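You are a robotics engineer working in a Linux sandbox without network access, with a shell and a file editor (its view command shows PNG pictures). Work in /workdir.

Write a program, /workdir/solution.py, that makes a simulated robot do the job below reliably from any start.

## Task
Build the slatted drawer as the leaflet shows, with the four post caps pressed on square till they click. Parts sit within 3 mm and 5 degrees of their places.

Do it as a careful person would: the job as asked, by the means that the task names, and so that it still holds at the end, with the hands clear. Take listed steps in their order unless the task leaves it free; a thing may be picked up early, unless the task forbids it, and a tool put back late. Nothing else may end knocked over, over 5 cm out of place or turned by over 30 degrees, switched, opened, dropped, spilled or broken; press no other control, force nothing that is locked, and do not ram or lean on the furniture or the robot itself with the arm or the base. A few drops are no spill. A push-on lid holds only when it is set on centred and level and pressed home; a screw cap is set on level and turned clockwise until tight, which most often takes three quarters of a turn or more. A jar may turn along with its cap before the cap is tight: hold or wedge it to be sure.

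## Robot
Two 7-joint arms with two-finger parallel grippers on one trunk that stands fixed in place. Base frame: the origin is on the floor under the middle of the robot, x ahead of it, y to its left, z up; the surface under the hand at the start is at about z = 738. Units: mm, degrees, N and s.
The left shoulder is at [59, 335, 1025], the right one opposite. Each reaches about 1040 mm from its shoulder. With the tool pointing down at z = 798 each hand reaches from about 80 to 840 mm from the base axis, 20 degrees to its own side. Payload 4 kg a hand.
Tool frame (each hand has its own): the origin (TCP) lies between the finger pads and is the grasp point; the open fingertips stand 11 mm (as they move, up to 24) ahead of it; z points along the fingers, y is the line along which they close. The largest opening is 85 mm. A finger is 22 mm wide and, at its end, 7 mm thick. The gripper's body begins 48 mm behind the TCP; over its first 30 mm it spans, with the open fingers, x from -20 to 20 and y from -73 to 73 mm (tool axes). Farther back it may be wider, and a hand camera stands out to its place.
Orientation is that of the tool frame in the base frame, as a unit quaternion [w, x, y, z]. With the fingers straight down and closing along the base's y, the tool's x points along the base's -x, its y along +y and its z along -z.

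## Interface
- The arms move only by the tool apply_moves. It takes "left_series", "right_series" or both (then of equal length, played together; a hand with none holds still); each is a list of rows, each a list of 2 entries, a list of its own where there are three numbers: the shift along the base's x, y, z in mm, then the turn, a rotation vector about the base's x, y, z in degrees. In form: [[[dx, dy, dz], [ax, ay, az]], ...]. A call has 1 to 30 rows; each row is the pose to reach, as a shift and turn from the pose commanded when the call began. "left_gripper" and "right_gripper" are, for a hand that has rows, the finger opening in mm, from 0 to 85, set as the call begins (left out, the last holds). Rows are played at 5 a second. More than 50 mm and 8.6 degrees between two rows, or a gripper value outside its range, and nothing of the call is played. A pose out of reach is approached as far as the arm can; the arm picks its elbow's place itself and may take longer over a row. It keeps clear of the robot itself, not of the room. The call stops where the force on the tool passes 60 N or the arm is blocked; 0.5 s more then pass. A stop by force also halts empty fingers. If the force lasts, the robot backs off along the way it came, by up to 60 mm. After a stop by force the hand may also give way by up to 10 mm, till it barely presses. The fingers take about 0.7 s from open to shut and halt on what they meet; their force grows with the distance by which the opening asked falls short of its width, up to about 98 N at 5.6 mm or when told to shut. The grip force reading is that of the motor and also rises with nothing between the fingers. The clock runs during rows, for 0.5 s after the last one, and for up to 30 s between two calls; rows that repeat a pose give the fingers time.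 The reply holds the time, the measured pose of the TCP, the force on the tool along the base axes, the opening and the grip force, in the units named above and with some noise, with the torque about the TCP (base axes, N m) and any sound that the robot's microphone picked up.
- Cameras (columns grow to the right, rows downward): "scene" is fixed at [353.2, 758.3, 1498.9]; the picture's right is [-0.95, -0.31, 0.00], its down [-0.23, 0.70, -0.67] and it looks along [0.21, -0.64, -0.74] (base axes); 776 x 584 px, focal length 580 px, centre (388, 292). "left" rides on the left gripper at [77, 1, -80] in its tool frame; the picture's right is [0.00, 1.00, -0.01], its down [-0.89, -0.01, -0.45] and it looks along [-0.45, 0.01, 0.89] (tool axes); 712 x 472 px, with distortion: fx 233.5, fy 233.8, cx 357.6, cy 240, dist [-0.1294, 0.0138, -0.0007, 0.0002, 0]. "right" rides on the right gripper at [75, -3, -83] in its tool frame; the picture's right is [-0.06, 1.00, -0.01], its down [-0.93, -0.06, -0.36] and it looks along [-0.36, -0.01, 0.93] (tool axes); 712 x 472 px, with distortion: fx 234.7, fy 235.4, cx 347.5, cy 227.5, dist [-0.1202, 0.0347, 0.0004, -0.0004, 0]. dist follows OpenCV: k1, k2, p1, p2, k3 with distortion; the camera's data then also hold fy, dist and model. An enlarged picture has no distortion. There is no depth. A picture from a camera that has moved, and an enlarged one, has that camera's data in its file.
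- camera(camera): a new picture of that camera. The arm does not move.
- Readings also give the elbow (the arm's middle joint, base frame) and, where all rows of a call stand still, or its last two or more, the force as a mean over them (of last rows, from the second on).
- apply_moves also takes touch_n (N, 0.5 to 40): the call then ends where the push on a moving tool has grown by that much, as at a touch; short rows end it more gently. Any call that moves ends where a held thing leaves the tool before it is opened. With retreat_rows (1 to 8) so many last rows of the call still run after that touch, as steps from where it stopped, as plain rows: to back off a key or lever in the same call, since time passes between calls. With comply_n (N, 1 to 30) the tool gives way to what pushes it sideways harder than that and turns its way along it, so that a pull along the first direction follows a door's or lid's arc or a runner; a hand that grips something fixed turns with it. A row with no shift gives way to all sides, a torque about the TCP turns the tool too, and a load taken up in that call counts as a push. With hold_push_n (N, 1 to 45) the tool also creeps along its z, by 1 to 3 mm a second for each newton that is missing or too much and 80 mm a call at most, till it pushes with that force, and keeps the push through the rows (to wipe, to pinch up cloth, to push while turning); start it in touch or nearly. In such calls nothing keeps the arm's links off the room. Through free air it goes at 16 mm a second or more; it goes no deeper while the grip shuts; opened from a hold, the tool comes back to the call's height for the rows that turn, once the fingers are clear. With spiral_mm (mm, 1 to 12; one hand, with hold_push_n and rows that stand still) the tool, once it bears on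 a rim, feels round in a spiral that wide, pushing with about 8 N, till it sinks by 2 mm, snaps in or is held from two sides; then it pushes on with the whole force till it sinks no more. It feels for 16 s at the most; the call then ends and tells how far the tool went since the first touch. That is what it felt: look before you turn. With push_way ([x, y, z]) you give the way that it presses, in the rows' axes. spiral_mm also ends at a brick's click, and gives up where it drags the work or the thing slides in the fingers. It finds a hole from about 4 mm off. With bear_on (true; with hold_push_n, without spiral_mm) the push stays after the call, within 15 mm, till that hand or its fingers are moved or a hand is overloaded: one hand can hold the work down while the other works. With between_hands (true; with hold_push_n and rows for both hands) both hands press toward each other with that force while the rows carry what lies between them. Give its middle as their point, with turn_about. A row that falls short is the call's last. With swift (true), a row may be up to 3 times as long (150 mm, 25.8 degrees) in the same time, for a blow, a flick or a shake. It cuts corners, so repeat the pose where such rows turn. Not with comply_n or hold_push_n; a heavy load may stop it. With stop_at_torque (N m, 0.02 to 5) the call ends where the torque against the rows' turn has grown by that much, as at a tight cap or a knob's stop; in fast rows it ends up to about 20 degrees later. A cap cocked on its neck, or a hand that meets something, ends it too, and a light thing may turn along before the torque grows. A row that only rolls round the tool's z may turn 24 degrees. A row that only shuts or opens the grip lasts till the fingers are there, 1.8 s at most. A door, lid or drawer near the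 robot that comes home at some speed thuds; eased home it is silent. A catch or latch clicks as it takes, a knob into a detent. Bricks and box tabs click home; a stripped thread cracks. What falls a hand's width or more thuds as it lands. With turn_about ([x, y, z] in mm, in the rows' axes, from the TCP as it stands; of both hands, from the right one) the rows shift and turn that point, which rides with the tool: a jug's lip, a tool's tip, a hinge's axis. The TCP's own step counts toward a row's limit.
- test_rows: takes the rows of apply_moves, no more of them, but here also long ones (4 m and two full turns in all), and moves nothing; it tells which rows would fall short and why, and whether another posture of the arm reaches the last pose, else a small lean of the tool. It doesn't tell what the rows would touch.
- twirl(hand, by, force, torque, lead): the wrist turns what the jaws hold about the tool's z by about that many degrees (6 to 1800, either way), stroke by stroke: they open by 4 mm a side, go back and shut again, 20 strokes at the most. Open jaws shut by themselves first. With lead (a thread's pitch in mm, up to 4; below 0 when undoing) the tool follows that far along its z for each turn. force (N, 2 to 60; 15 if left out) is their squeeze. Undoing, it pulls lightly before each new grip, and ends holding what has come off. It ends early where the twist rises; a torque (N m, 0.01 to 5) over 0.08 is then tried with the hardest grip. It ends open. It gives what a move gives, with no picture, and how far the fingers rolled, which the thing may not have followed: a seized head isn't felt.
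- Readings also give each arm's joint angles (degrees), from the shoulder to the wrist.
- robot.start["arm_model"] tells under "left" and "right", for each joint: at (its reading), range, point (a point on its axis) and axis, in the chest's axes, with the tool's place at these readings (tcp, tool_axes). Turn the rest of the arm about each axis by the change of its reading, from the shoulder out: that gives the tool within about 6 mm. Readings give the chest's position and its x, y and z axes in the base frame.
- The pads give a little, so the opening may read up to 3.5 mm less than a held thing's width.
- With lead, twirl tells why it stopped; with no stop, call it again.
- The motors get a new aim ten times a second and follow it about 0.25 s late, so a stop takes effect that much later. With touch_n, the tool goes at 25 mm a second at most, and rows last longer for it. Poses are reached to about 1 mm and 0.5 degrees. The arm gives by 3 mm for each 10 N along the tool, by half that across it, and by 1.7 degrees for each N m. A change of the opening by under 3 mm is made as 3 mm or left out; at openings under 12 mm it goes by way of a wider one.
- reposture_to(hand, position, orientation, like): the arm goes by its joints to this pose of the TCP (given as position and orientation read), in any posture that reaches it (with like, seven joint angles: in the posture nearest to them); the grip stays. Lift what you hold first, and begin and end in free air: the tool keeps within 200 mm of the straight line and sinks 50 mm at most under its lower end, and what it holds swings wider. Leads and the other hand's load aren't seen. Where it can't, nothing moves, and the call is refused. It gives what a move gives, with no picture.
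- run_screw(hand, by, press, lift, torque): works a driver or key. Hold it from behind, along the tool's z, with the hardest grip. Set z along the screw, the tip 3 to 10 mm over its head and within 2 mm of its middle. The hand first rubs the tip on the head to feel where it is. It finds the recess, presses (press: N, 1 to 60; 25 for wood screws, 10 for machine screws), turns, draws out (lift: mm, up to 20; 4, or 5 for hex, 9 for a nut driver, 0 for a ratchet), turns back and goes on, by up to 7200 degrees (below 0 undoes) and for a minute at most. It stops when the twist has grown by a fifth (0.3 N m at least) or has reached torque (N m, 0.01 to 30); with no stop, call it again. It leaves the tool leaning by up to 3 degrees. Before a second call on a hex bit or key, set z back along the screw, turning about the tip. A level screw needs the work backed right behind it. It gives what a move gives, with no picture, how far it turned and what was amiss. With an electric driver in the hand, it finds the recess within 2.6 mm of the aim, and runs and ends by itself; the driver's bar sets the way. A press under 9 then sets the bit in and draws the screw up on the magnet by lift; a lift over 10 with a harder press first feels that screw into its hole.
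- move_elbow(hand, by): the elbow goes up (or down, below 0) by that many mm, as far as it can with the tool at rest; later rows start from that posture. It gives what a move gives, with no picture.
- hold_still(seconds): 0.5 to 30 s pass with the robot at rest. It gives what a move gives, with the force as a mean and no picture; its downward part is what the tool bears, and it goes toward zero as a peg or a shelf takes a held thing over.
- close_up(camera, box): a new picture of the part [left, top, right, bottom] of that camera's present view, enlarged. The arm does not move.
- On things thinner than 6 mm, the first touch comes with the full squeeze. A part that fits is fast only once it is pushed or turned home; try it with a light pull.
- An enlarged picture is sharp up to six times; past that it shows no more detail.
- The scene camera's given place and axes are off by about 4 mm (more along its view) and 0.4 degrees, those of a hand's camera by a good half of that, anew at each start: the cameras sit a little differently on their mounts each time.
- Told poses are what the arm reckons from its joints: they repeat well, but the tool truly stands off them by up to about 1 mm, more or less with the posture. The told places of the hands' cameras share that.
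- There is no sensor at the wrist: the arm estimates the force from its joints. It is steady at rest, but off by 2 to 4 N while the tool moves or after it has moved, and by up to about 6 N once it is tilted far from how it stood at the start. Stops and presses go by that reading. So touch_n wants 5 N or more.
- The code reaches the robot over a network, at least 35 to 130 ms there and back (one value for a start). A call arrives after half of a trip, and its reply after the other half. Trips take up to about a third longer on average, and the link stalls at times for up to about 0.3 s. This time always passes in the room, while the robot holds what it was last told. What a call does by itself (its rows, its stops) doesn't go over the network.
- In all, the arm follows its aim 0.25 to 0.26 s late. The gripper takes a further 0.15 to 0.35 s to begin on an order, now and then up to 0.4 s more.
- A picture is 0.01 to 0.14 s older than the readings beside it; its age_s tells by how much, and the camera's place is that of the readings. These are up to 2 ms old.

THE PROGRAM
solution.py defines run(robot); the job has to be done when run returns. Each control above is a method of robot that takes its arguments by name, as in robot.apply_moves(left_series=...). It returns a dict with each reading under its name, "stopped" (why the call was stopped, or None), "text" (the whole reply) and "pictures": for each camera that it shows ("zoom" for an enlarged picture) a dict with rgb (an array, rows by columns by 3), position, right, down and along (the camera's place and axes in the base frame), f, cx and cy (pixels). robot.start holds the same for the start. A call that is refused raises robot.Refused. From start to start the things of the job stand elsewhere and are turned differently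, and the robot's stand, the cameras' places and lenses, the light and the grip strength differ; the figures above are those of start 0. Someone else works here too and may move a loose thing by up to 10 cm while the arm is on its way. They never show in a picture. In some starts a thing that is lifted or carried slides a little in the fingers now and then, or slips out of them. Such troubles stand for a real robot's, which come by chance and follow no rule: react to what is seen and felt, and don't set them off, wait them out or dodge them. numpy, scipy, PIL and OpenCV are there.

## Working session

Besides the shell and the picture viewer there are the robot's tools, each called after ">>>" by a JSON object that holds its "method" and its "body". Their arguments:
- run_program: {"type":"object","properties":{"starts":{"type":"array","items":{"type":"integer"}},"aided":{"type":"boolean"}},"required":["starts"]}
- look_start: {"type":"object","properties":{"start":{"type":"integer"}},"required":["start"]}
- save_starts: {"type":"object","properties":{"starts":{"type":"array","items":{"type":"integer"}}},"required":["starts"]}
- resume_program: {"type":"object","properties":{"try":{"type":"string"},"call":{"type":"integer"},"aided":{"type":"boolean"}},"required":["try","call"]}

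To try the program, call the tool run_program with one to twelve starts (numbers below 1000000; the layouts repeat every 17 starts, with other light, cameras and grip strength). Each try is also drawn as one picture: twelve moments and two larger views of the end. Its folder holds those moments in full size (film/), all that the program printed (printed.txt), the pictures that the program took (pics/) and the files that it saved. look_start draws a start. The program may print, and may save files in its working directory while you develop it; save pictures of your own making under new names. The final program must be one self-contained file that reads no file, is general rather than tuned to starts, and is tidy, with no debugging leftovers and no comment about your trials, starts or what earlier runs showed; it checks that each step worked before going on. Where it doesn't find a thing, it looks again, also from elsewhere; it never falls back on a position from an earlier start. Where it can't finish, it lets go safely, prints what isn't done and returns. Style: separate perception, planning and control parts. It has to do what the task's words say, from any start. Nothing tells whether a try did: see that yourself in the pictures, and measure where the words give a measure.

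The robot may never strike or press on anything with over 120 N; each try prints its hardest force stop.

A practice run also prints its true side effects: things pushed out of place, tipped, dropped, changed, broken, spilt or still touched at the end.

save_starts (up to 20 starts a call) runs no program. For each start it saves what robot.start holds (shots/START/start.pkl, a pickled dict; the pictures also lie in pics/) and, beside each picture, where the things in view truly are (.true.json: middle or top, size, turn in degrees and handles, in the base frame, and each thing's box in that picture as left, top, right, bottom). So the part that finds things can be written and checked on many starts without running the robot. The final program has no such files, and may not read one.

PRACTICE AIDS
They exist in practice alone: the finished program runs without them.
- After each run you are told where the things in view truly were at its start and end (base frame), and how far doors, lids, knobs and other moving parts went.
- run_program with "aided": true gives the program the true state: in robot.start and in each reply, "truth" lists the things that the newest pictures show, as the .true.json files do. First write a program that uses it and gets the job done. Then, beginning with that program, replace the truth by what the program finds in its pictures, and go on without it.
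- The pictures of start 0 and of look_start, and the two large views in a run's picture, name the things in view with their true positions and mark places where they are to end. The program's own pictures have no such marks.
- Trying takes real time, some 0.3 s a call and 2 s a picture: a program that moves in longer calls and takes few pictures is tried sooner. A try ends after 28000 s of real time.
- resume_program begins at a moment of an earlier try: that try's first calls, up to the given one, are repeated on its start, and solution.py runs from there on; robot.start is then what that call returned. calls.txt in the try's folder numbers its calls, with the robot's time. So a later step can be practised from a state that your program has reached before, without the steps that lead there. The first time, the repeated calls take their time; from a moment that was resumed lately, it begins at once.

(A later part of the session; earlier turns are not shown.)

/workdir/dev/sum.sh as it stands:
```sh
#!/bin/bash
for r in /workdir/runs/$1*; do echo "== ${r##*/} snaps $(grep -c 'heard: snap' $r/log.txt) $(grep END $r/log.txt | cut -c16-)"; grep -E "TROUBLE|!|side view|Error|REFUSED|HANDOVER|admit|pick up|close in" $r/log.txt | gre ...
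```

>>> {"method": "run_program", "body": {"starts": [213,214,215,216,217,218,219,220,204], "aided": true}}

```text
start 213: the program ran to its end; ended at 771 s after 442 calls; force stops 0; side effects: none; picture: runs/025_start213/film.png
truly, at the start (base frame, mm): drawer bottom middle [572.0, 83.0, 746.0], turned -96.0 degrees; corner post middle [604.0, -214.0, 798.0], turned 127.0 degrees; corner post middle [637.0, -259.0, 798.0], turned 34.0 degrees; corner post middle [670.0, -305.0, 798.0], turned 122.0 degrees; corner post middle [704.0, -351.0, 798.0], turned 132.0 degrees; long slat middle [409.0, 439.0, 771.0], turned 81.0 degrees; long slat middle [442.0, 434.0, 771.0], turned 81.0 degrees; long slat middle [475.0, 429.0, 771.0], turned 81.0 degrees; long slat middle [508.0, 424.0, 771.0], turned 81.0 degrees; short slat middle [612.0, 401.0, 771.0], turned 77.0 degrees; short slat middle [644.0, 394.0, 771.0], turned 77.0 degrees; short slat middle [677.0, 386.0, 771.0], turned -104.0 degrees; short slat middle [709.0, 379.0, 771.0], turned 77.0 degrees; divider middle [741.0, 372.0, 795.0], turned 77.0 degrees; post cap middle [678.0, -19.0, 744.0], turned -102.0 degrees; post cap middle [440.0, -238.0, 744.0], turned 63.0 degrees
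truly, at the end (base frame, mm): drawer bottom middle [574.0, 81.0, 746.0], turned -95.0 degrees; corner post middle [652.0, 186.0, 796.0], turned 174.0 degrees; corner post middle [631.0, -37.0, 796.0], turned 85.0 degrees; corner post middle [496.0, -24.0, 796.0], turned -5.0 degrees; corner post middle [516.0, 199.0, 796.0], turned -95.0 degrees; long slat middle [505.0, 87.0, 821.0], turned -95.0 degrees; long slat middle [642.0, 75.0, 821.0], turned 85.0 degrees; long slat middle [506.0, 87.0, 777.0], turned -95.0 degrees; long slat middle [642.0, 75.0, 777.0], turned 85.0 degrees; short slat middle [584.0, 193.0, 777.0], turned 175.0 degrees; short slat middle [564.0, -31.0, 777.0], turned 175.0 degrees; short slat middle [563.0, -31.0, 821.0], turned -5.0 degrees; short slat middle [584.0, 193.0, 821.0], turned 175.0 degrees; divider middle [574.0, 81.0, 786.0], turned 175.0 degrees; post cap middle [678.0, -19.0, 744.0], turned -102.0 degrees; post cap middle [440.0, -238.0, 744.0], turned 63.0 degrees
Not done: a post cap is not where it was seen. Not in place: 4 x post cap

start 214: the program ran to its end; ended at 806 s after 438 calls; force stops 0; side effects: none; picture: runs/025_start214/film.png
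truly, at the start (base frame, mm): drawer bottom middle [583.0, 38.0, 746.0], turned -102.0 degrees; corner post middle [639.0, -201.0, 796.0], turned -19.0 degrees; corner post middle [625.0, -254.0, 796.0], turned -15.0 degrees; corner post middle [610.0, -306.0, 796.0], turned 159.0 degrees; corner post middle [596.0, -359.0, 796.0], turned -101.0 degrees; long slat middle [382.0, 342.0, 770.0], turned 82.0 degrees; long slat middle [414.0, 338.0, 770.0], turned 82.0 degrees; long slat middle [446.0, 333.0, 770.0], turned 82.0 degrees; long slat middle [477.0, 329.0, 770.0], turned 82.0 degrees; short slat middle [600.0, 335.0, 770.0], turned 97.0 degrees; short slat middle [632.0, 339.0, 770.0], turned 97.0 degrees; short slat middle [664.0, 342.0, 770.0], turned 97.0 degrees; short slat middle [695.0, 346.0, 770.0], turned 97.0 degrees; divider middle [727.0, 350.0, 793.0], turned 97.0 degrees; post cap middle [434.0, 76.0, 744.0], turned -145.0 degrees; post cap middle [739.0, -440.0, 744.0], turned 173.0 degrees
truly, at the end (base frame, mm): drawer bottom middle [583.0, 38.0, 746.0], turned -102.0 degrees; corner post middle [496.0, -54.0, 794.0], turned -12.0 degrees; corner post middle [541.0, 158.0, 794.0], turned -102.0 degrees; corner post middle [670.0, 131.0, 794.0], turned 168.0 degrees; corner post middle [625.0, -81.0, 794.0], turned 78.0 degrees; long slat middle [518.0, 53.0, 818.0], turned 78.0 degrees; long slat middle [647.0, 25.0, 818.0], turned 78.0 degrees; long slat middle [647.0, 25.0, 776.0], turned 78.0 degrees; long slat middle [518.0, 52.0, 776.0], turned 78.0 degrees; short slat middle [560.0, -67.0, 776.0], turned 168.0 degrees; short slat middle [606.0, 144.0, 776.0], turned 168.0 degrees; short slat middle [605.0, 145.0, 818.0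], turned 168.0 degrees; short slat middle [561.0, -68.0, 818.0], turned 168.0 degrees; divider middle [583.0, 38.0, 784.0], turned 168.0 degrees; post cap middle [670.0, 131.0, 846.0], turned -102.0 degrees; post cap middle [496.0, -54.0, 846.0], turned 168.0 degrees
The drawer is built, and all four caps have clicked.

start 215: the program ran to its end; ended at 650 s after 335 calls; force stops 0; side effects: none; picture: runs/025_start215/film.png
truly, at the start (base frame, mm): drawer bottom middle [535.0, 277.0, 757.0], turned 4.0 degrees; corner post middle [704.0, 62.0, 810.0], turned -116.0 degrees; corner post middle [682.0, 7.0, 810.0], turned 69.0 degrees; corner post middle [660.0, -47.0, 810.0], turned -22.0 degrees; corner post middle [638.0, -101.0, 810.0], turned 68.0 degrees; long slat middle [287.0, 513.0, 782.0], turned 88.0 degrees; long slat middle [321.0, 511.0, 782.0], turned 88.0 degrees; long slat middle [356.0, 510.0, 782.0], turned 88.0 degrees; long slat middle [390.0, 509.0, 782.0], turned 88.0 degrees; short slat middle [534.0, 452.0, 782.0], turned 106.0 degrees; short slat middle [567.0, 462.0, 782.0], turned 106.0 degrees; short slat middle [600.0, 471.0, 782.0], turned 106.0 degrees; short slat middle [633.0, 480.0, 782.0], turned 106.0 degrees; divider middle [665.0, 490.0, 807.0], turned 106.0 degrees; post cap middle [360.0, 83.0, 755.0], turned 159.0 degrees; post cap middle [415.0, -148.0, 755.0], turned 89.0 degrees
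truly, at the end (base frame, mm): drawer bottom middle [533.0, 278.0, 757.0], turned 3.0 degrees; corner post middle [644.0, 355.0, 808.0], turned -177.0 degrees; corner post middle [652.0, 214.0, 808.0], turned 93.0 degrees; corner post middle [413.0, 342.0, 808.0], turned -86.0 degrees; corner post middle [421.0, 201.0, 808.0], turned 3.0 degrees; long slat middle [537.0, 207.0, 834.0], turned 3.0 degrees; long slat middle [529.0, 348.0, 834.0], turned 3.0 degrees; long slat middle [537.0, 207.0, 788.0], turned 3.0 degrees; long slat middle [529.0, 349.0, 788.0], turned 3.0 degrees; short slat middle [417.0, 271.0, 788.0], turned 93.0 degrees; short slat middle [648.0, 283.0, 788.0], turned 94.0 degrees; short slat middle [648.0, 283.0, 834.0], turned 93.0 degrees; short slat middle [417.0, 272.0, 834.0], turned 93.0 degrees; divider middle [533.0, 278.0, 797.0], turned 93.0 degrees; post cap middle [421.0, 201.0, 864.0], turned -177.0 degrees; post cap middle [644.0, 355.0, 864.0], turned 93.0 degrees
The drawer is built, and all four caps have clicked.

start 216: the program ran to its end; ended at 819 s after 418 calls; force stops 0; side effects: none; picture: runs/025_start216/film.png
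truly, at the start (base frame, mm): drawer bottom middle [448.0, 116.0, 750.0], turned -5.0 degrees; corner post middle [532.0, -189.0, 801.0], turned -10.0 degrees; corner post middle [522.0, -245.0, 801.0], turned -100.0 degrees; corner post middle [512.0, -300.0, 801.0], turned -106.0 degrees; corner post middle [502.0, -355.0, 801.0], turned 84.0 degrees; long slat middle [426.0, 353.0, 774.0], turned 115.0 degrees; long slat middle [455.0, 367.0, 774.0], turned 115.0 degrees; long slat middle [485.0, 381.0, 774.0], turned 115.0 degrees; long slat middle [515.0, 395.0, 774.0], turned 115.0 degrees; short slat middle [613.0, 349.0, 774.0], turned 105.0 degrees; short slat middle [645.0, 357.0, 774.0], turned 105.0 degrees; short slat middle [677.0, 366.0, 774.0], turned 105.0 degrees; short slat middle [708.0, 374.0, 774.0], turned 105.0 degrees; divider middle [740.0, 383.0, 799.0], turned 105.0 degrees; post cap middle [512.0, -436.0, 748.0], turned -17.0 degrees; post cap middle [403.0, -69.0, 748.0], turned -146.0 degrees
truly, at the end (base frame, mm): drawer bottom middle [448.0, 114.0, 750.0], turned -5.0 degrees; corner post middle [565.0, 173.0, 800.0], turned 175.0 degrees; corner post middle [331.0, 55.0, 800.0], turned -5.0 degrees; corner post middle [554.0, 37.0, 800.0], turned 85.0 degrees; corner post middle [342.0, 191.0, 800.0], turned -95.0 degrees; long slat middle [453.0, 182.0, 824.0], turned 175.0 degrees; long slat middle [442.0, 46.0, 780.0], turned 175.0 degrees; long slat middle [453.0, 182.0, 780.0], turned 175.0 degrees; long slat middle [443.0, 46.0, 824.0], turned 175.0 degrees; short slat middle [560.0, 104.0, 780.0], turned -95.0 degrees; short slat middle [336.0, 123.0, 780.0], turned -95.0 degrees; short slat middle [336.0, 124.0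, 824.0], turned -95.0 degrees; short slat middle [560.0, 105.0, 824.0], turned -95.0 degrees; divider middle [448.0, 114.0, 789.0], turned -95.0 degrees; post cap middle [342.0, 191.0, 853.0], turned 176.0 degrees; post cap middle [565.0, 173.0, 853.0], turned -5.0 degrees
The drawer is built, and all four caps have clicked.

start 217: the program ran to its end; ended at 761 s after 402 calls; force stops 0; side effects: none; picture: runs/025_start217/film.png
truly, at the start (base frame, mm): drawer bottom middle [593.0, -23.0, 758.0], turned 71.0 degrees; corner post middle [566.0, -225.0, 809.0], turned -27.0 degrees; corner post middle [544.0, -276.0, 809.0], turned 162.0 degrees; corner post middle [522.0, -327.0, 809.0], turned -19.0 degrees; corner post middle [500.0, -377.0, 809.0], turned 151.0 degrees; long slat middle [507.0, 300.0, 782.0], turned 78.0 degrees; long slat middle [539.0, 293.0, 782.0], turned -101.0 degrees; long slat middle [571.0, 287.0, 782.0], turned 78.0 degrees; long slat middle [602.0, 280.0, 782.0], turned 78.0 degrees; short slat middle [732.0, 251.0, 782.0], turned -101.0 degrees; short slat middle [764.0, 245.0, 782.0], turned 79.0 degrees; short slat middle [795.0, 238.0, 782.0], turned 79.0 degrees; short slat middle [827.0, 232.0, 782.0], turned 79.0 degrees; divider middle [859.0, 225.0, 806.0], turned 79.0 degrees; post cap middle [658.0, -218.0, 756.0], turned -154.0 degrees; post cap middle [487.0, -449.0, 756.0], turned -122.0 degrees
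truly, at the end (base frame, mm): drawer bottom middle [674.0, 25.0, 758.0], turned 73.0 degrees; corner post middle [643.0, 149.0, 807.0], turned -107.0 degrees; corner post middle [770.0, 110.0, 807.0], turned 163.0 degrees; corner post middle [578.0, -59.0, 807.0], turned -17.0 degrees; corner post middle [705.0, -99.0, 807.0], turned 72.0 degrees; long slat middle [737.0, 6.0, 788.0], turned 73.0 degrees; long slat middle [737.0, 6.0, 831.0], turned -107.0 degrees; long slat middle [610.0, 45.0, 831.0], turned 73.0 degrees; long slat middle [610.0, 45.0, 788.0], turned 73.0 degrees; short slat middle [706.0, 130.0, 788.0], turned 163.0 degrees; short slat middle [641.0, -79.0, 788.0], turned -17.0 degrees; short slat middle [707.0, 130.0, 831.0], turned -17.0 degrees; short slat middle [641.0, -79.0, 831.0], turned -17.0 degrees; divider middle [673.0, 25.0, 796.0], turned -17.0 degrees; post cap middle [705.0, -99.0, 859.0], turned 162.0 degrees; post cap middle [578.0, -59.0, 859.0], turned -107.0 degrees
The drawer is built, and all four caps have clicked.

start 218: the program ran to its end; ended at 702 s after 356 calls; force stops 0; side effects: none; picture: runs/025_start218/film.png
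truly, at the start (base frame, mm): drawer bottom middle [553.0, 96.0, 740.0], turned -108.0 degrees; corner post middle [598.0, -159.0, 789.0], turned 137.0 degrees; corner post middle [566.0, -202.0, 789.0], turned -127.0 degrees; corner post middle [533.0, -246.0, 789.0], turned 141.0 degrees; corner post middle [501.0, -289.0, 789.0], turned -37.0 degrees; long slat middle [347.0, 337.0, 763.0], turned 104.0 degrees; long slat middle [378.0, 345.0, 763.0], turned 104.0 degrees; long slat middle [408.0, 353.0, 763.0], turned 104.0 degrees; long slat middle [439.0, 360.0, 763.0], turned 104.0 degrees; short slat middle [543.0, 326.0, 763.0], turned -80.0 degrees; short slat middle [574.0, 331.0, 763.0], turned 100.0 degrees; short slat middle [605.0, 336.0, 763.0], turned -80.0 degrees; short slat middle [636.0, 341.0, 763.0], turned 100.0 degrees; divider middle [670.0, 330.0, 787.0], turned 101.0 degrees; post cap middle [388.0, 154.0, 738.0], turned -131.0 degrees; post cap middle [416.0, -326.0, 738.0], turned 125.0 degrees
truly, at the end (base frame, mm): drawer bottom middle [554.0, 97.0, 740.0], turned -108.0 degrees; corner post middle [649.0, 178.0, 787.0], turned 162.0 degrees; corner post middle [525.0, 219.0, 787.0], turned -108.0 degrees; corner post middle [584.0, -25.0, 787.0], turned 72.0 degrees; corner post middle [459.0, 15.0, 787.0], turned -18.0 degrees; long slat middle [492.0, 117.0, 811.0], turned 72.0 degrees; long slat middle [617.0, 77.0, 811.0], turned 72.0 degrees; long slat middle [617.0, 76.0, 769.0], turned 72.0 degrees; long slat middle [492.0, 116.0, 769.0], turned 72.0 degrees; short slat middle [588.0, 198.0, 769.0], turned -18.0 degrees; short slat middle [522.0, -5.0, 769.0], turned 162.0 degrees; short slat middle [588.0, 198.0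, 811.0], turned -18.0 degrees; short slat middle [522.0, -5.0, 811.0], turned 162.0 degrees; divider middle [554.0, 97.0, 777.0], turned 162.0 degrees; post cap middle [584.0, -25.0, 839.0], turned 72.0 degrees; post cap middle [459.0, 15.0, 839.0], turned 162.0 degrees
The drawer is built, and all four caps have clicked.

start 219: the program ran to its end; ended at 1710 s after 863 calls; force stops 0; side effects: none; picture: runs/025_start219/film.png
truly, at the start (base frame, mm): drawer bottom middle [595.0, -92.0, 745.0], turned -2.0 degrees; corner post middle [555.0, -307.0, 801.0], turned -93.0 degrees; corner post middle [552.0, -369.0, 801.0], turned -93.0 degrees; corner post middle [549.0, -430.0, 801.0], turned -3.0 degrees; corner post middle [546.0, -491.0, 801.0], turned 90.0 degrees; long slat middle [504.0, 215.0, 772.0], turned 66.0 degrees; long slat middle [537.0, 201.0, 772.0], turned 66.0 degrees; long slat middle [570.0, 187.0, 772.0], turned 66.0 degrees; long slat middle [603.0, 172.0, 772.0], turned 66.0 degrees; short slat middle [645.0, 106.0, 772.0], turned 82.0 degrees; short slat middle [680.0, 101.0, 772.0], turned 82.0 degrees; short slat middle [716.0, 96.0, 772.0], turned 82.0 degrees; short slat middle [751.0, 91.0, 772.0], turned 82.0 degrees; divider middle [787.0, 85.0, 799.0], turned 82.0 degrees; post cap middle [736.0, -411.0, 743.0], turned -163.0 degrees; post cap middle [543.0, -573.0, 743.0], turned 56.0 degrees
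truly, at the end (base frame, mm): drawer bottom middle [597.0, -91.0, 745.0], turned -3.0 degrees; corner post middle [721.0, -22.0, 799.0], turned 178.0 degrees; corner post middle [715.0, -170.0, 799.0], turned 88.0 degrees; corner post middle [472.0, -159.0, 799.0], turned -3.0 degrees; corner post middle [479.0, -11.0, 799.0], turned -92.0 degrees; long slat middle [505.0, 215.0, 772.0], turned 67.0 degrees; long slat middle [538.0, 201.0, 772.0], turned 67.0 degrees; long slat middle [571.0, 187.0, 772.0], turned 67.0 degrees; long slat middle [604.0, 172.0, 772.0], turned 67.0 degrees; short slat middle [453.0, -96.0, 757.0], turned -126.0 degrees; short slat middle [681.0, 101.0, 772.0], turned 82.0 degrees; short slat middle [716.0, 95.0, 772.0], turned 83.0 degrees; short slat middle [752.0, 90.0, 772.0], turned 83.0 degrees; divider middle [788.0, 86.0, 799.0], turned 83.0 degrees; post cap middle [736.0, -411.0, 743.0], turned -163.0 degrees; post cap middle [543.0, -573.0, 743.0], turned 56.0 degrees
Not done: a short slat does not go in. Not in place: 1 x divider, 4 x long slat, 4 x short slat, 4 x post cap

start 220: the program ran to its end; ended at 823 s after 396 calls; force stops 0; side effects: none; picture: runs/025_start220/film.png
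truly, at the start (base frame, mm): drawer bottom middle [526.0, 36.0, 752.0], turned -95.0 degrees; corner post middle [545.0, -175.0, 808.0], turned -14.0 degrees; corner post middle [527.0, -234.0, 808.0], turned -112.0 degrees; corner post middle [510.0, -293.0, 808.0], turned -112.0 degrees; corner post middle [493.0, -352.0, 808.0], turned 159.0 degrees; long slat middle [409.0, 344.0, 779.0], turned 86.0 degrees; long slat middle [445.0, 342.0, 779.0], turned 86.0 degrees; long slat middle [481.0, 340.0, 779.0], turned 86.0 degrees; long slat middle [517.0, 338.0, 779.0], turned 86.0 degrees; short slat middle [570.0, 287.0, 779.0], turned 83.0 degrees; short slat middle [605.0, 283.0, 779.0], turned 83.0 degrees; short slat middle [641.0, 278.0, 779.0], turned 83.0 degrees; short slat middle [677.0, 274.0, 779.0], turned 83.0 degrees; divider middle [712.0, 270.0, 806.0], turned 83.0 degrees; post cap middle [328.0, -95.0, 750.0], turned -98.0 degrees; post cap middle [322.0, 26.0, 750.0], turned 57.0 degrees
truly, at the end (base frame, mm): drawer bottom middle [529.0, 33.0, 752.0], turned -97.0 degrees; corner post middle [617.0, 145.0, 806.0], turned 173.0 degrees; corner post middle [470.0, 164.0, 806.0], turned -97.0 degrees; corner post middle [440.0, -78.0, 806.0], turned -8.0 degrees; corner post middle [587.0, -97.0, 806.0], turned 83.0 degrees; long slat middle [455.0, 43.0, 833.0], turned 83.0 degrees; long slat middle [602.0, 25.0, 833.0], turned 83.0 degrees; long slat middle [455.0, 43.0, 785.0], turned 83.0 degrees; long slat middle [602.0, 24.0, 785.0], turned 83.0 degrees; short slat middle [513.0, -88.0, 785.0], turned 173.0 degrees; short slat middle [544.0, 154.0, 785.0], turned 173.0 degrees; short slat middle [543.0, 154.0, 833.0], turned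 173.0 degrees; short slat middle [514.0, -88.0, 833.0], turned 173.0 degrees; divider middle [529.0, 33.0, 795.0], turned 173.0 degrees; post cap middle [470.0, 164.0, 865.0], turned -8.0 degrees; post cap middle [587.0, -97.0, 865.0], turned 83.0 degrees
The drawer is built, and all four caps have clicked.

start 204: the program ran to its end; ended at 742 s after 361 calls; force stops 0; side effects: none; picture: runs/025_start204/film.png
truly, at the start (base frame, mm): drawer bottom middle [531.0, 40.0, 747.0], turned -85.0 degrees; corner post middle [680.0, -174.0, 798.0], turned 140.0 degrees; corner post middle [645.0, -216.0, 798.0], turned 44.0 degrees; corner post middle [610.0, -258.0, 798.0], turned -40.0 degrees; corner post middle [575.0, -300.0, 798.0], turned -42.0 degrees; long slat middle [432.0, 406.0, 771.0], turned 74.0 degrees; long slat middle [463.0, 397.0, 771.0], turned 74.0 degrees; long slat middle [494.0, 389.0, 771.0], turned 74.0 degrees; long slat middle [525.0, 380.0, 771.0], turned 74.0 degrees; short slat middle [694.0, 316.0, 771.0], turned 71.0 degrees; short slat middle [725.0, 305.0, 771.0], turned 71.0 degrees; short slat middle [755.0, 294.0, 771.0], turned 71.0 degrees; short slat middle [785.0, 284.0, 771.0], turned 71.0 degrees; divider middle [816.0, 273.0, 795.0], turned 71.0 degrees; post cap middle [564.0, -158.0, 745.0], turned -4.0 degrees; post cap middle [326.0, -105.0, 745.0], turned 94.0 degrees
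truly, at the end (base frame, mm): drawer bottom middle [531.0, 41.0, 747.0], turned -84.0 degrees; corner post middle [586.0, 156.0, 796.0], turned -174.0 degrees; corner post middle [608.0, -61.0, 796.0], turned 95.0 degrees; corner post middle [476.0, -74.0, 796.0], turned 6.0 degrees; corner post middle [454.0, 143.0, 796.0], turned -84.0 degrees; long slat middle [465.0, 35.0, 820.0], turned -84.0 degrees; long slat middle [597.0, 48.0, 777.0], turned -84.0 degrees; long slat middle [465.0, 34.0, 777.0], turned -84.0 degrees; long slat middle [597.0, 47.0, 820.0], turned -84.0 degrees; short slat middle [541.0, -68.0, 777.0], turned 6.0 degrees; short slat middle [520.0, 149.0, 777.0], turned -174.0 degrees; short slat middle [542.0, -68.0, 820.0], turned -174.0 degrees; short slat middle [521.0, 150.0, 820.0], turned -175.0 degrees; divider middle [531.0, 41.0, 785.0], turned -174.0 degrees; post cap middle [608.0, -61.0, 848.0], turned -175.0 degrees; post cap middle [454.0, 143.0, 848.0], turned -174.0 degrees
The drawer is built, and all four caps have clicked.
```

```bash
cd /workdir && dev/sum.sh 025 | cut -c1-160 | head -90
```

```text
== 025_start204 snaps 4 cpu 40 n=15 worst shift 1.6 short slat yaw 1 corner post tilt 0 corner post
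== 025_start213 snaps 0 cpu 53 n=15 worst shift 243.9 post cap yaw 22 post cap tilt 0 corner post
194  385.5   side view [0.3 1.4 -1.2 | -0.1 0.5 -0.5]
259  524.0 TROUBLE a post cap is not where it was seen
295  572.0 TROUBLE a post cap is not where it was seen
332  623.1 TROUBLE a post cap is not where it was seen
368  668.9 TROUBLE a post cap is not where it was seen
405  719.3 TROUBLE a post cap is not where it was seen
441  766.6 TROUBLE a post cap is not where it was seen
== 025_start214 snaps 4 cpu 51 n=15 worst shift 1.7 short slat yaw 0 corner post tilt 0 corner post
239  467.1   side view [0.5 0.6 3.4 | 0.2 -0.4 -0.7]
253  493.8    ! apply_moves stopped in row 7 (left hand): the held thing left the tool
253  493.8 TROUBLE a divider slipped out of the left hand
314  591.9    ! apply_moves heard: thud / stopped in row 10 (right hand): the held thing left the tool
315  593.2 TROUBLE a post cap slipped out of the right hand
== 025_start215 snaps 4 cpu 38 n=15 worst shift 2.1 corner post yaw 1 corner post tilt 0 corner post
== 025_start216 snaps 4 cpu 46 n=15 worst shift 1.5 post cap yaw 1 post cap tilt 0 corner post
152  320.6   side view [1.2 2.0 3.4 | 0.0 -0.1 -0.0]
261  536.5   side view [0.9 1.8 4.9 | -0.1 0.0 -0.2]
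346  700.1    ! apply_moves heard: thud / stopped in row 14 (left hand): the held thing left the tool
347  701.3 TROUBLE a post cap slipped out of the left hand
== 025_start217 snaps 4 cpu 45 n=15 worst shift 2.0 corner post yaw 1 corner post tilt 0 corner post
 65  123.3 TROUBLE the drawer bottom is not where it was seen
== 025_start218 snaps 4 cpu 44 n=15 worst shift 1.8 corner post yaw 0 corner post tilt 0 corner post
216  431.6   side view [-0.5 3.1 5.4 | 0.0 -0.4 -0.2]
== 025_start219 snaps 0 cpu 68 n=15 worst shift 435.2 post cap yaw 70 long slat tilt 105 short slat
145  290.1   side view [-1.2 1.0 -0.7 | -0.0 -0.5 -0.2]
155  312.3   side view [-0.7 0.7 -0.5 | -0.1 -4.8 -0.4]
165  334.3   side view [1.7 0.8 -0.0 | 0.1 -1.4 -0.2]
175  356.5   side view [-0.4 1.2 0.1 | -0.1 -1.6 -0.4]
175  356.5 TROUBLE a short slat does not go in
213  410.1   side view [-0.5 1.3 -0.5 | -0.1 -0.1 -0.4]
236  454.6   side view [-0.9 0.9 -0.6 | 0.1 -1.4 -0.4]
246  476.1   side view [0.9 0.7 -0.2 | -0.0 -0.1 -0.5]
256  498.1   side view [-0.0 1.1 -0.1 | -0.2 -0.6 -0.9]
266  520.1   side view [2.0 0.8 -0.8 | -0.2 -1.0 -0.5]
276  542.3   side view [0.0 1.2 0.3 | -0.1 -2.0 -0.4]
286  564.4   side view [1.8 -0.3 0.3 | 0.0 -0.7 -0.1]
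296  586.6   side view [2.0 -0.0 -0.1 | 0.2 -1.2 0.0]
306  608.9   side view [2.6 0.4 -0.0 | 0.0 -2.1 -0.5]
316  630.9   side view [-1.8 0.2 -0.1 | -0.0 -0.2 -0.2]
326  653.0   side view [-2.2 1.0 -0.4 | -0.1 -0.6 -0.4]
326  653.0 TROUBLE a short slat does not go in
364  707.0   side view [-1.7 0.6 -0.2 | -0.0 -0.6 -0.1]
374  728.5   side view [-0.7 1.5 0.2 | -0.0 -1.4 -0.7]
374  728.5 TROUBLE a short slat does not go in
412  779.5   side view [-1.3 1.0 -0.2 | -0.1 -0.0 -0.4]
439  831.1   side view [-0.4 0.5 -2.8 | 0.0 2.1 -0.3]
449  852.5   side view [-0.2 0.8 0.1 | -0.0 -0.4 -0.3]
459  874.0   side view [-0.2 0.8 -0.3 | 0.1 -1.3 -0.2]
469  895.4   side view [0.2 0.5 0.5 | -0.1 -0.1 -0.4]
479  917.0   side view [0.5 0.2 -0.9 | -0.1 -0.5 -0.4]
489  939.2   side view [1.6 1.0 -0.2 | 0.0 -2.7 -0.7]
499  960.8   side view [-1.4 1.6 -0.2 | -0.0 -1.0 0.1]
509  982.8   side view [-0.0 -0.5 0.1 | 0.2 -1.5 0.1]
519 1004.7   side view [-1.0 0.5 0.2 | -0.1 -0.4 -0.4]
529 1026.7   side view [-1.3 0.8 -0.4 | 0.0 -0.8 -0.1]
529 1026.7 TROUBLE a short slat does not go in
568 1083.1   side view [-1.3 1.1 -0.0 | -0.1 -0.7 -0.3]
578 1104.8   side view [0.8 0.8 0.1 | 0.1 -0.9 -0.2]
588 1127.0   side view [-1.0 1.1 0.3 | -0.0 -1.8 -0.5]
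588 1127.0 TROUBLE a short slat does not go in
627 1184.0   side view [-0.3 1.1 -1.0 | -0.0 0.2 -0.1]
627 1184.0 HANDOVER short slat right [ 519.   44. 1008.] 165
633 1199.8   close in short slat 0.91 [0.3 -0.0 -1.6 | -0.4 1.5 0.2] err(13.9 -0.4 0.9, 1.5 tilt 97) err(14.8 -0.2 -1.3, 5.6 tilt 97) 
642 1221.4   side view [-1.1 -1.4 0.6 | 0.0 -1.8 0.5]
652 1243.0   side view [-0.6 -1.6 0.1 | 0.3 -0.4 1.2]
662 1264.8   side view [0.6 -0.4 -0.0 | 0.0 -0.5 0.4]
672 1286.7   side view [0.0 -1.9 -0.3 | 0.2 -0.5 1.0]
682 1308.4   side view [-1.1 -1.2 -0.5 | 0.0 -0.6 1.2]
692 1330.0   side view [-0.5 -1.6 0.6 | 0.1 -1.0 1.3]
702 1351.6   side view [-0.9 -2.0 0.1 | 0.2 -0.9 1.3]
712 1373.1   side view [-0.3 -1.6 -0.1 | 0.2 -1.2 0.9]
722 1394.8   side view [-0.1 -1.8 -0.1 | 0.0 -0.1 1.0]
732 1416.7   side view [0.3 -1.3 0.0 | 0.1 -0.2 0.9]
742 1438.3   side view [-0.2 -1.8 -0.6 | 0.2 -0.4 1.0]
742 1438.3 TROUBLE a short slat does not go in
746 1447.6   side view [1.4 0.9 0.7 | -0.0 -0.5 0.2]
756 1469.8   side view [3.0 0.1 0.2 | 0.1 -0.6 0.3]
769 1498.3   side view [-0.2 -1.8 -0.4 | 0.1 -1.2 1.4]
779 1520.5   side view [2.0 0.8 -0.2 | -0.0 -0.1 0.2]
789 1542.6   side view [2.5 0.7 0.8 | 0.1 -0.3 0.1]
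802 1572.2   side view [1.0 -2.0 -1.5 | 0.1 -7.5 1.2]
812 1594.6   side view [0.2 -2.1 -0.0 | 0.0 -0.1 1.2]
822 1617.0   side view [0.3 -1.8 0.3 | 0.1 -0.2 1.3]
832 1639.5   side view [0.8 -1.9 -0.2 | 0.0 -0.1 1.0]
842 1662.1   side view [0.5 -1.2 -0.0 | 0.1 -0.3 0.8]
852 1684.8   side view [1.1 -1.5 0.5 | 0.0 -0.6 1.0]
854 1693.7    ! apply_moves heard: thud, thud
== 025_start220 snaps 4 cpu 41 n=15 worst shift 1.9 corner post yaw 1 corner post tilt 0 corner post
```

```bash
cd /workdir && grep -n -A14 "TRANSFER post cap" runs/025_start213/log.txt | cut -c1-170 | head -40; grep -m1 -A24 stock runs/025_start213/log.txt | grep cap
```

```text
206:256  514.5 TRANSFER post cap right tilt 0 cost 7.7 seat [-116.   71.   91.]
207-259  524.0   track post cap 0.0 0.0 [0.0 0.0 0.0 | 0.0 0.0 0.0] [inf inf inf] 
208-259  524.0 TROUBLE a post cap is not where it was seen
209-293  564.2   track drawer bottom 0.86 0.84 [-0.4 0.6 -1.6 | 0.1 0.4 0.0] [0.1 0.1 0.1] 
210-293  564.2   track post holder 0.96 0.95 [-0.7 -0.1 1.4 | 0.0 -0.1 -0.1] [0.2 0.1 0.3] 
211-293  564.2   track long rack 0.95 0.95 [-0.8 0.5 -1.2 | 0.0 0.1 -0.0] [0.2 0.2 0.3] 
212-293  564.2   track short rack 0.93 0.93 [-0.4 -0.2 0.1 | -0.0 -0.0 -0.0] [0.2 0.2 0.3] 
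213-293  564.2   track post cap 0.99 0.98 [0.1 -0.1 0.5 | -0.0 -0.0 -0.1] [0.2 0.2 0.4] 
214-293  564.2   track post cap 0.98 0.97 [-0.2 -0.1 0.0 | 0.0 -0.0 -0.3] [0.2 0.2 0.3] 
215-293  564.2   track post cap 0.88 0.87 [0.8 -0.1 -0.2 | 0.0 -0.0 -0.4] [0.2 0.2 0.4] 
216-293  564.2   track post cap 0.97 0.96 [0.9 -0.3 0.4 | 0.0 -0.0 -0.0] [0.4 0.3 0.5] 
217-293  564.2   confirm corner post 0.88 0.88 0.6 0.3 err(0.8 0.9 0.2, 0.7 tilt 0) 
218-293  564.2   confirm corner post 0.81 0.79 0.7 0.4 err(-0.3 0.5 -0.4, -0.3 tilt 0) 
219-293  564.2   confirm corner post 0.85 0.84 0.8 0.1 err(-0.9 -0.5 -0.6, -0.3 tilt 0) 
220-293  564.2   confirm corner post 0.9 0.9 0.7 0.2 err(1.2 -0.1 -0.0, -0.3 tilt 0) 
--
257:293  564.2 TRANSFER post cap right tilt 0 cost 7.9 seat [-116.  -71.   91.]
258-295  572.0   track post cap 0.0 0.0 [0.0 0.0 0.0 | 0.0 0.0 0.0] [inf inf inf] 
259-295  572.0 TROUBLE a post cap is not where it was seen
260-314  598.2    ! reposture_to 
261-330  614.8   track drawer bottom 0.85 0.82 [0.0 0.2 -1.1 | -0.0 0.1 -0.0] [0.1 0.1 0.1] 
262-330  614.8   track post holder 0.96 0.95 [0.3 0.1 1.1 | -0.0 -0.2 -0.0] [0.2 0.1 0.3] 
263-330  614.8   track long rack 0.93 0.92 [0.3 0.3 -1.0 | 0.0 0.0 0.1] [0.2 0.2 0.4] 
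264-330  614.8   track short rack 0.96 0.95 [0.1 0.5 -0.7 | 0.0 -0.0 0.0] [0.2 0.2 0.3] 
265-330  614.8   track post cap 0.97 0.96 [-0.0 0.3 0.2 | 0.0 -0.0 0.0] [0.2 0.2 0.4] 
266-330  614.8   track post cap 0.95 0.9 [-0.0 0.2 0.3 | 0.0 -0.0 0.1] [0.2 0.2 0.4] 
267-330  614.8   track post cap 0.86 0.81 [-0.8 0.3 -0.1 | 0.0 -0.0 1.0] [0.3 0.3 0.4] 
268-330  614.8   track post cap 0.95 0.91 [-0.3 0.3 0.1 | 0.0 0.0 -0.2] [0.3 0.3 0.5] 
269-330  614.8   confirm corner post 0.89 0.89 0.7 0.3 err(1.0 1.1 -0.1, 0.7 tilt 0) 
270-330  614.8   confirm corner post 0.9 0.88 0.8 0.2 err(-0.1 0.7 -0.5, -0.3 tilt 0) 
271-330  614.8   confirm corner post 0.9 0.87 0.9 0.2 err(-0.8 -0.2 -0.5, -0.3 tilt 0) 
--
309:330  614.8 TRANSFER post cap right tilt 0 cost 7.6 seat [-116.  -71.   91.]
310-332  623.1   track post cap 0.0 0.0 [0.0 0.0 0.0 | 0.0 0.0 0.0] [inf inf inf] 
311-332  623.1 TROUBLE a post cap is not where it was seen
312-366  661.3   track drawer bottom 0.85 0.84 [0.0 -0.0 -1.4 | 0.1 0.0 0.0] [0.1 0.1 0.2] 
313-366  661.3   track post holder 0.99 0.98 [-0.5 0.1 1.3 | 0.0 -0.1 -0.0] [0.2 0.2 0.3] 
314-366  661.3   track long rack 0.89 0.87 [0.2 -0.3 -0.6 | 0.0 0.0 0.0] [0.2 0.2 0.3] 
315-366  661.3   track short rack 0.94 0.91 [-0.3 -0.3 -0.0 | -0.0 -0.1 0.0] [0.2 0.2 0.3] 
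316-366  661.3   track post cap 0.97 0.96 [-0.1 -0.1 0.4 | 0.0 -0.0 0.0] [0.2 0.2 0.4] 
   post cap err(0.7 0.2 1.2, 0.4 tilt 0) 
   post cap at(362 -25 745, 12) 
   post cap err(0.5 0.5 0.4, 0.5 tilt 0) 
   post cap at(494 -442 745, 79)
```

```bash
cd /workdir && cat dev/replay.py dev/lib.py; sed -n 1,260p src/c_perception.py
```

```text
# usage: replay.py RUN [call numbers to draw,...]  -> re-runs src against the taped replies
exec(open('/workdir/dev/lib.py').read())
_t=open('/workdir/dev/tail.py').read();exec(_t[:_t.index('_run = run')])
def load_tape(run):
    T=[];f=open(f'/workdir/runs/{run}/tape.pkl','rb')
    while True:
        try: T.append(pickle.load(f))
        except EOFError: return T
def decode(r):
    r=dict(r);r['pictures']={k:dict(p,rgb=cv2.imdecode(p['rgb'],1)) for k,p in r['pictures'].items()};return r
class End(BaseException): pass
class Fake:
    class Refused(Exception): pass
    def __init__(s,run): s.T=load_tape(run);s.start=decode(s.T[0][2]);s.i=0;_state['n']=0;s.stop=len(s.T)-1
    def __getattr__(s,name):
        def call(**kw):
            s.i+=1
            if s.i>s.stop: raise End('tape ended')
            n,k,r=s.T[s.i]
            if n!=name: raise End(f'diverged at {s.i}: {n} vs {name}')
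            if isinstance(r,str): raise s.Refused(r)
            note(n,k,r);return decode(r)
        return call
IMS=[];WANT=set()
def SHOW(views,bodies,motion,screens=()):
    if _state['n'] in WANT:
        for v in views[:2]:
            K=float(os.environ.get('K',1));bb=[b.at(motion@b.pose) for b in bodies];im=draw(v,bb,screens,K)
            if K>1:
                u,w=np.int32(np.array(eval(os.environ.get('C','(356,200)')))*K);im=im[max(w-237,0):,max(u-356,0):]
            c=np.zeros((475,712,3),'u1');im=im[:475,:712];c[:im.shape[0],:im.shape[1]]=im;cv2.putText(c,'%d %s'%(_state['n'],bodies[0].kind),(5,20),0,.7,(255,0,0),2);IMS.append(c)
    return ''
_log=sys.stdout if os.environ.get('V') or sys.argv[0].endswith('replay.py') else open(os.devnull,'w')
if sys.argv[0].endswith('replay.py'):
    R=Fake(sys.argv[1]);WANT=set(eval(sys.argv[2]+',')) if len(sys.argv)>2 else set()
    if WANT: R.stop=max(WANT)
    B=Builder(R)
    try: B.build()
    except (End,Trouble) as e: print('END',e)
    if IMS: mont(IMS,min(len(IMS),3 if len(IMS)!=4 else 2),600 if len(IMS)>4 else 712)
def mkview(r,c,tool,gap):
    v=View(decode(r)['pictures']['zoom'],Mount(c),[b.placed(tool) for b in finger_boxes(gap)]);v.tool=tool;return v
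def snaps(run):
    """yields (call, where, scene, view, load, part, spot, truth)"""
    from types import SimpleNamespace as NS
    for i,(n,k,r) in enumerate(load_tape(run)):
        if n!='close_up' or isinstance(r,str) or not r.get('snap') or k['camera']=='scene': continue
        s=r['snap'];S=Scene();S.table,S.scale,S.outline=s['table'],s['scale'],s['outline'];S.bodies=[Body(*b[:3]) for b in s['bodies']]
        sp=lambda t:t and Spot(t[0],None if t[1] is None else S.bodies[t[1]],t[2],t[3])
        for b,t in zip(S.bodies,s['bodies']):
            b.spot=sp(t[3])
            if t[4]: S.built[b.spot]=b
            if b.kind==BOTTOM: S.bottom=b
        c,l,tool,gap=s['hands'][k['camera']];_state['truth']=r.get('truth') or [];_state['n']=i
        yield NS(i=i,where=s['where'],S=S,side=k['camera'],tool=tool,mk=lambda r=r,c=c,tool=tool,gap=gap:mkview(r,c,tool,gap),gap=gap,load=l and Body(*l,S.scale),part=None if s['part'] is None else S.bodies[s['part']],spot=sp(s['spot']),truth=r.get('truth'),raw=s)
import glob,sys,pickle,time,os
def DEBUG(*a):
    if os.environ.get('V'): print('   ',*a)
for f in sorted(glob.glob('/workdir/src/*.py')): exec(compile(open(f).read(),f,'exec'))
from PIL import Image
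def draw(view,bodies,others=(),k=1):
    im=cv2.resize((255*(view.rgb/255)**.8).astype('u1'),None,fx=k,fy=k,interpolation=cv2.INTER_CUBIC)
    if not bodies: return im
    rows,_=edge_points(bodies,2.0);sight=unit(view.pose[:3,3]-rows[:,:3])
    ok=np.maximum((rows[:,6:9]*sight).sum(1),(rows[:,9:12]*sight).sum(1))>0
    P=rows[ok,:3];P=P[view.shows(P,[b for o in [*bodies,*others] for b in o.boxes()])]
    for u,v in ((view.pixels(P)+.5)*k-.5).round().astype(int): im[v,u]=(0,255,255)
    return im
def mont(ims,nc,w,out='dev/m.jpg'):
    h=int(w*ims[0].shape[0]/ims[0].shape[1]);ims=[cv2.resize(i,(w,h),interpolation=cv2.INTER_AREA) if i.shape[1]!=w else i for i in ims]
    while len(ims)%nc: ims.append(ims[0]*0)
    Image.fromarray(np.vstack([np.hstack(ims[i:i+nc]) for i in range(0,len(ims),nc)])).save(out,quality=92)


# ======================================================================================
# Perception
# ======================================================================================

TABLE_AREA = ((170, -780), (1010, 840))
MAP_CELL = 2.0


def ramp(value, zero, one):
    return np.clip((value - zero) / (one - zero), 0, 1)


def likeness(rgb, material):
    """How much colours look like a material, from 0 to 1, whatever the exposure."""
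    log = np.log(rgb + 5)
    red, yellow = log[..., 0] - log[..., 1], log[..., 1] - log[..., 2]
    if material == "wood":
        return ramp(yellow, 0.15, 0.3) * ramp(red, -0.15, 0) * ramp(yellow - red, -0.12, 0.05)
    if material == "red":
        return ramp(red, 0.06, 0.22) * ramp(red + yellow, 0.15, 0.35) * ramp(1.5 * red - yellow, -0.7, -0.05)
    if material == "pale":
        return ramp(red + yellow, 0.1, 0.3)
    if material == "brown":
        return ramp(red + yellow, 0.25, 0.5)
    if material == "green":
        return ramp(red, -0.1, -0.3) * ramp(yellow, 0.02, 0.15)
    if material == "drab":
        return ramp(red, 0.42, 0.28) * ramp(yellow, 0.5, 0.33)
    if material == "black":
        return ramp(red + yellow, -0.2, -0.05) * likeness(rgb, "drab")
    if material == "table":
        return ramp(red + yellow, 0.3, 0.1) * ramp(yellow, 0.25, 0.1)
    return ramp(red + yellow, -0.15, -0.02) * ramp(red + yellow, 0.6, 0.4)


def camera_pose(picture):
    axes = np.column_stack([picture[name] for name in ("right", "down", "along")])
    return frame(picture["position"], Rotation.from_matrix(axes).as_matrix())


@dataclass(eq=False)
class Mount:
    """How a hand's camera really sits, relative to the place that is told."""
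    correction: np.ndarray = field(default_factory=lambda: np.eye(4))


class View:
    """An undistorted picture from a hand's camera; `blinds` are the robot's parts in its way."""

    def __init__(self, picture, mount, blinds):
        self.rgb = cv2.GaussianBlur(np.asarray(picture["rgb"], np.float32), (0, 0), 0.6)
        self.told = camera_pose(picture)
        self.focal = picture["f"]
        self.centre = np.array([picture["cx"], picture["cy"]]) - 0.5
        self.size = np.array(self.rgb.shape[1::-1])
        self.mount, self.blinds = mount, blinds
        self._free = None

    @property
    def pose(self):
        return self.told @ self.mount.correction

    def pixels(self, points, pose=None):
        local = carry(inverse(self.pose if pose is None else pose), points)
        depth = np.maximum(local[..., 2:], 1e-3)
        return np.clip(self.centre + self.focal * local[..., :2] / depth, -9e3, 9e3)

    def at_height(self, pixels, heights):
        """Where the sight lines through `pixels` come down to `heights`."""
        pose, flat = self.pose, (pixels - self.centre) / self.focal
        rays = flat @ pose[:3, :2].T + pose[:3, 2]
        return pose[:3, 3] + rays * ((heights - pose[2, 3]) / np.minimum(rays[..., 2], -0.01))[..., None]

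    def colours(self, pixels):
        return cv2.remap(self.rgb, pixels.astype(np.float32), None, cv2.INTER_LINEAR,
                         borderMode=cv2.BORDER_REPLICATE)

    def shows(self, points, screens, pose=None):
        """Which points are in the picture and hidden neither by the robot nor by `screens`."""
        pose = self.pose if pose is None else pose
        pixels = self.pixels(points, pose)
        seen = np.all((pixels > 4) & (pixels < self.size - 5), axis=-1)
        for box in self.blinds:
            seen[seen] = ~box.hides(pose[:3, 3], points[seen], 1.0)
        for box in screens:
            seen[seen] = ~box.hides(pose[:3, 3], points[seen], -0.3)
        return seen

    def free(self, pixels):
        """1 where pixels show the room, fading to 0 at the fingers and the picture's border."""
        if self._free is None:
            grid = np.stack(np.meshgrid(*(np.arange(0, n, 8) for n in self.size)), axis=-1)
            rays = np.dstack([(grid - self.centre) / self.focal, np.ones(grid.shape[:2])])
            seen = self.shows(carry(self.pose, 400 * rays), []).astype(np.float32)
            self._free = cv2.erode(seen, np.ones((3, 3)))
        return cv2.remap(self._free, (pixels / 8).astype(np.float32), None, cv2.INTER_LINEAR)


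# ---- Fitting models to the edges in pictures -----------------------------------------

def edge_points(bodies, spacing):
    """Points along the bodies' edges: place, direction, face normals, radius, length, material."""
    rows, materials = [], []
    for body in bodies:
        rotation = body.pose[:3, :3]
        for edge in body.shape.edges:
            length = norm(edge.end - edge.start) - 3
            count = int(np.ceil(length / spacing))
            way = unit(edge.end - edge.start)
            places = edge.start + np.outer(1.5 + (np.arange(count) + 0.5) * length / count, way)
            rest = [*rotation @ way, *rotation @ edge.normals[0], *rotation @ edge.normals[1],
                    edge.radius, length / count]
            rows.append(np.hstack([carry(body.pose, places * body.scale), np.tile(rest, (count, 1))]))
            materials += [body.shape.material] * count
    return np.vstack(rows), np.array(materials)


def edge_profiles(view, pose, samples, screens, taps):
    """Scans a picture across the visible model edges, at the offsets `taps`.

    Returns, for each sample: its place, the direction of the scan, the length of edge that it
    stands for, the size of a pixel there, and the edge strength at each tap.
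    """
    rows, materials = samples
    eye = pose[:3, 3]
    sight = unit(eye - rows[:, :3])
    facing = np.stack([(rows[:, 6:9] * sight).sum(1), (rows[:, 9:12] * sight).sum(1)])
    keep = (facing.max(0) > 0.03) & (norm(np.cross(rows[:, 3:6], sight)) > 0.12)
    keep[keep] = view.shows(rows[keep, :3], screens, pose)
    if keep.sum() < 4:
        return None
    rows, materials, sight = rows[keep], materials[keep], sight[keep]
    crease = facing.min(0)[keep] > 0.03
    along, corner, radius = rows[:, 3:6], rows[:, 6:9] + rows[:, 9:12], rows[:, 12:13]
    across = np.cross(along, sight)
    length = rows[:, 13] * norm(across) * np.where(crease & (radius[:, 0] > 0), 0.35, 1)
    across = unit(across) * np.where((across * corner).sum(1) < 0, -1, 1)[:, None]
    places = rows[:, :3] + radius * (np.where(crease[:, None], unit(corner), across) - corner)

    pixel = 1 / norm(view.pixels(places + across, pose) - view.pixels(places, pose))
    scan = places[:, None] + taps[:, None] * across[:, None]
    stride = along[:, None] * np.clip(2 * pixel, 0.5, 1.2)[:, None, None]
    rgb = sum(view.colours(view.pixels(scan + k * stride, pose)) for k in (-1, 0, 1)) / 3
    step = taps[1] - taps[0]
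    blur = max(np.median(pixel), 0.22) / step
    rgb = cv2.GaussianBlur(rgb, (0, 1), 0.7 * blur)
    level = cv2.GaussianBlur(rgb.mean(axis=2), (0, 1), 8 * blur) + 20
    contrast = norm(np.gradient(rgb, axis=1)) * 2 * blur / level
    inside = np.roll(rgb, int(np.ceil(2 * blur)), axis=1)
    for material in set(materials):
        own = materials == material
        like = cv2.GaussianBlur(likeness(inside[own], material), (0, 1), 2 * blur)
        contrast[own] *= ramp(like, -0.08, 0.45)
    return places, across, length, pixel, contrast / (contrast + 0.2)


@dataclass
class Scan:
    """Edge strengths across model edges, and how the unknowns shift those edges."""
    slopes: np.ndarray
    length: np.ndarray
    pixel: np.ndarray
    strength: np.ndarray
    taps: np.ndarray

    def best_on_grid(self, reach):
        """The shift and turn, within `reach`, that lays most of the model on edges."""
        lever = np.percentile(np.abs(self.slopes[:, :6]), 95, axis=0)
        stride = max(1.0, np.median(self.pixel))
        ticks = [np.linspace(-r, r, 2 * min(int(np.ceil(r * arm / stride)), 10) + 1)
                 for r, arm in zip(reach, lever)]
        grid = np.stack(np.meshgrid(*ticks), axis=-1).reshape(-1, 6)
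        step = self.taps[1] - self.taps[0]
        some = np.unique(np.linspace(0, len(self.length) - 1, 500).astype(int))
        wide = cv2.dilate(self.strength[some], np.ones((1, int(stride / step) | 1)))
        wide = cv2.GaussianBlur(wide, (0, 1), 0.3 * stride / step)
        score = sum(length * strength.take(np.rint((grid @ slopes - self.taps[0]) / step).astype(int), mode="clip")
                    for length, strength, slopes in zip(self.length[some], wide, self.slopes[some, :6]))
        return grid[np.argmax(score * (1 - 0.02 * norm(grid / np.maximum(reach, 1e-6))))]

    def nearest_edges(self, expected, width):
        """Offset and strength of the likeliest edge near each sample's expected offset."""
        s, row = self.strength, np.arange(len(self.length))
        peaks = s[:, 1:-1] * ((s[:, 1:-1] >= s[:, :-2]) & (s[:, 1:-1] > s[:, 2:]))
        near = np.exp(-0.5 * ((self.taps[1:-1] - expected[:, None]) / width[:, None]) ** 2)
        k = np.argmax(peaks * near, axis=1) + 1
        bend = np.minimum(s[row, k - 1] - 2 * s[row, k] + s[row, k + 1], -1e-6)
        fine = np.clip(0.5 * (s[row, k - 1] - s[row, k + 1]) / bend, -0.5, 0.5)
        return self.taps[k] + fine * (self.taps[1] - self.taps[0]), peaks[row, k - 1]

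    def solve(self, so_far, prior):
        """Robust least squares. Returns the unknowns' change and spread, and the edges' support."""
        change, tolerance = np.zeros(len(prior)), np.maximum(0.55, self.pixel)
        scaled = self.slopes * prior
        for widen in (2.5, 2.0, 1.5, 1.0, 1.0):
            expected = self.slopes @ change
            offset, strength = self.nearest_edges(expected, widen * tolerance)
            miss = np.abs(offset - expected) / (widen * tolerance)
            weight = (ramp(strength, 0.1, 0.6) * np.clip(1 - (miss / 2) ** 2, 0, 1) ** 2
                      * self.length / 25 / (0.35 * tolerance) ** 2)
            spread = np.linalg.inv((scaled.T * weight) @ scaled + np.eye(len(prior)))
            change = prior * (spread @ ((scaled.T * weight) @ offset - so_far / prior))
        found = ramp(strength, 0.1, 0.3) * ramp(miss, 1.6, 0.8)
        supports = [np.average(found, weights=self.length * share + 1e-9)
                    for share in (1, self.slopes[:, 0] ** 2, self.slopes[:, 1] ** 2)]
        return change, prior * np.sqrt(np.diag(spread)), supports


@dataclass
class Fit:
    """`motion` takes the bodies to where they are seen.

    `support` is the share of their edges that was found, `firmness` the same share among the
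    edges that pin down the less certain of x and y.
    """
    motion: np.ndarray
    growth: float = 1.0
    support: float = 0.0
    firmness: float = 0.0
    spread: np.ndarray = field(default_factory=lambda: np.full(6, np.inf))
    corrections: dict = field(default_factory=dict)

    @property
    def sound(self):
        return self.support > 0.5 and self.firmness > 0.35


def twist(values):
    return frame(values[:3], turn(values[3:6]))


def twist_slopes(pose, places, across):
    """How far edges shift for each mm along and each degree about the axes of `pose`."""
    rotation = pose[:3, :3]
    return np.hstack([across @ rotation,
                      np.radians(np.cross(places - pose[:3, 3], across) @ rotation)])


def fit(bodies, views, sigma, reach=None, others=(), pivot=None, growth=0.0, mounts=()):
    """Moves `bodies`, as one, onto their edges in `views`.

    `sigma` is the doubt in their pose and `reach` the range that is searched, both as shifts
    and turns in the frame `pivot`. `others` may hide them. With `growth`, their size is fitted
    too, and so are the corrections of the cameras in `mounts`.
    """
    pivot = bodies[0].pose if pivot is None else pivot
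    wobble = 0.4 if len(views) > 1 else 0.0
    prior = np.maximum(1e-6, [*sigma, growth, *([2.5] * 3 + [0.3] * 3) * len(mounts),
                              *[wobble] * (3 * len(views))])
    unknowns = np.zeros(len(prior))
    of_mount = {mount: slice(7 + 6 * i, 13 + 6 * i) for i, mount in enumerate(mounts)}
    first = 7 + 6 * len(mounts)
    of_view = [slice(first + 3 * i, first + 3 * i + 3) for i in range(len(views))]
    spacing = np.clip(max(norm(body.bounds().half) for body in bodies) / 25, 1.5, 6)
    near = [box for other in others if norm(other.middle() - bodies[0].middle()) < 330
            for box in other.boxes()]

    def scan(span):
```

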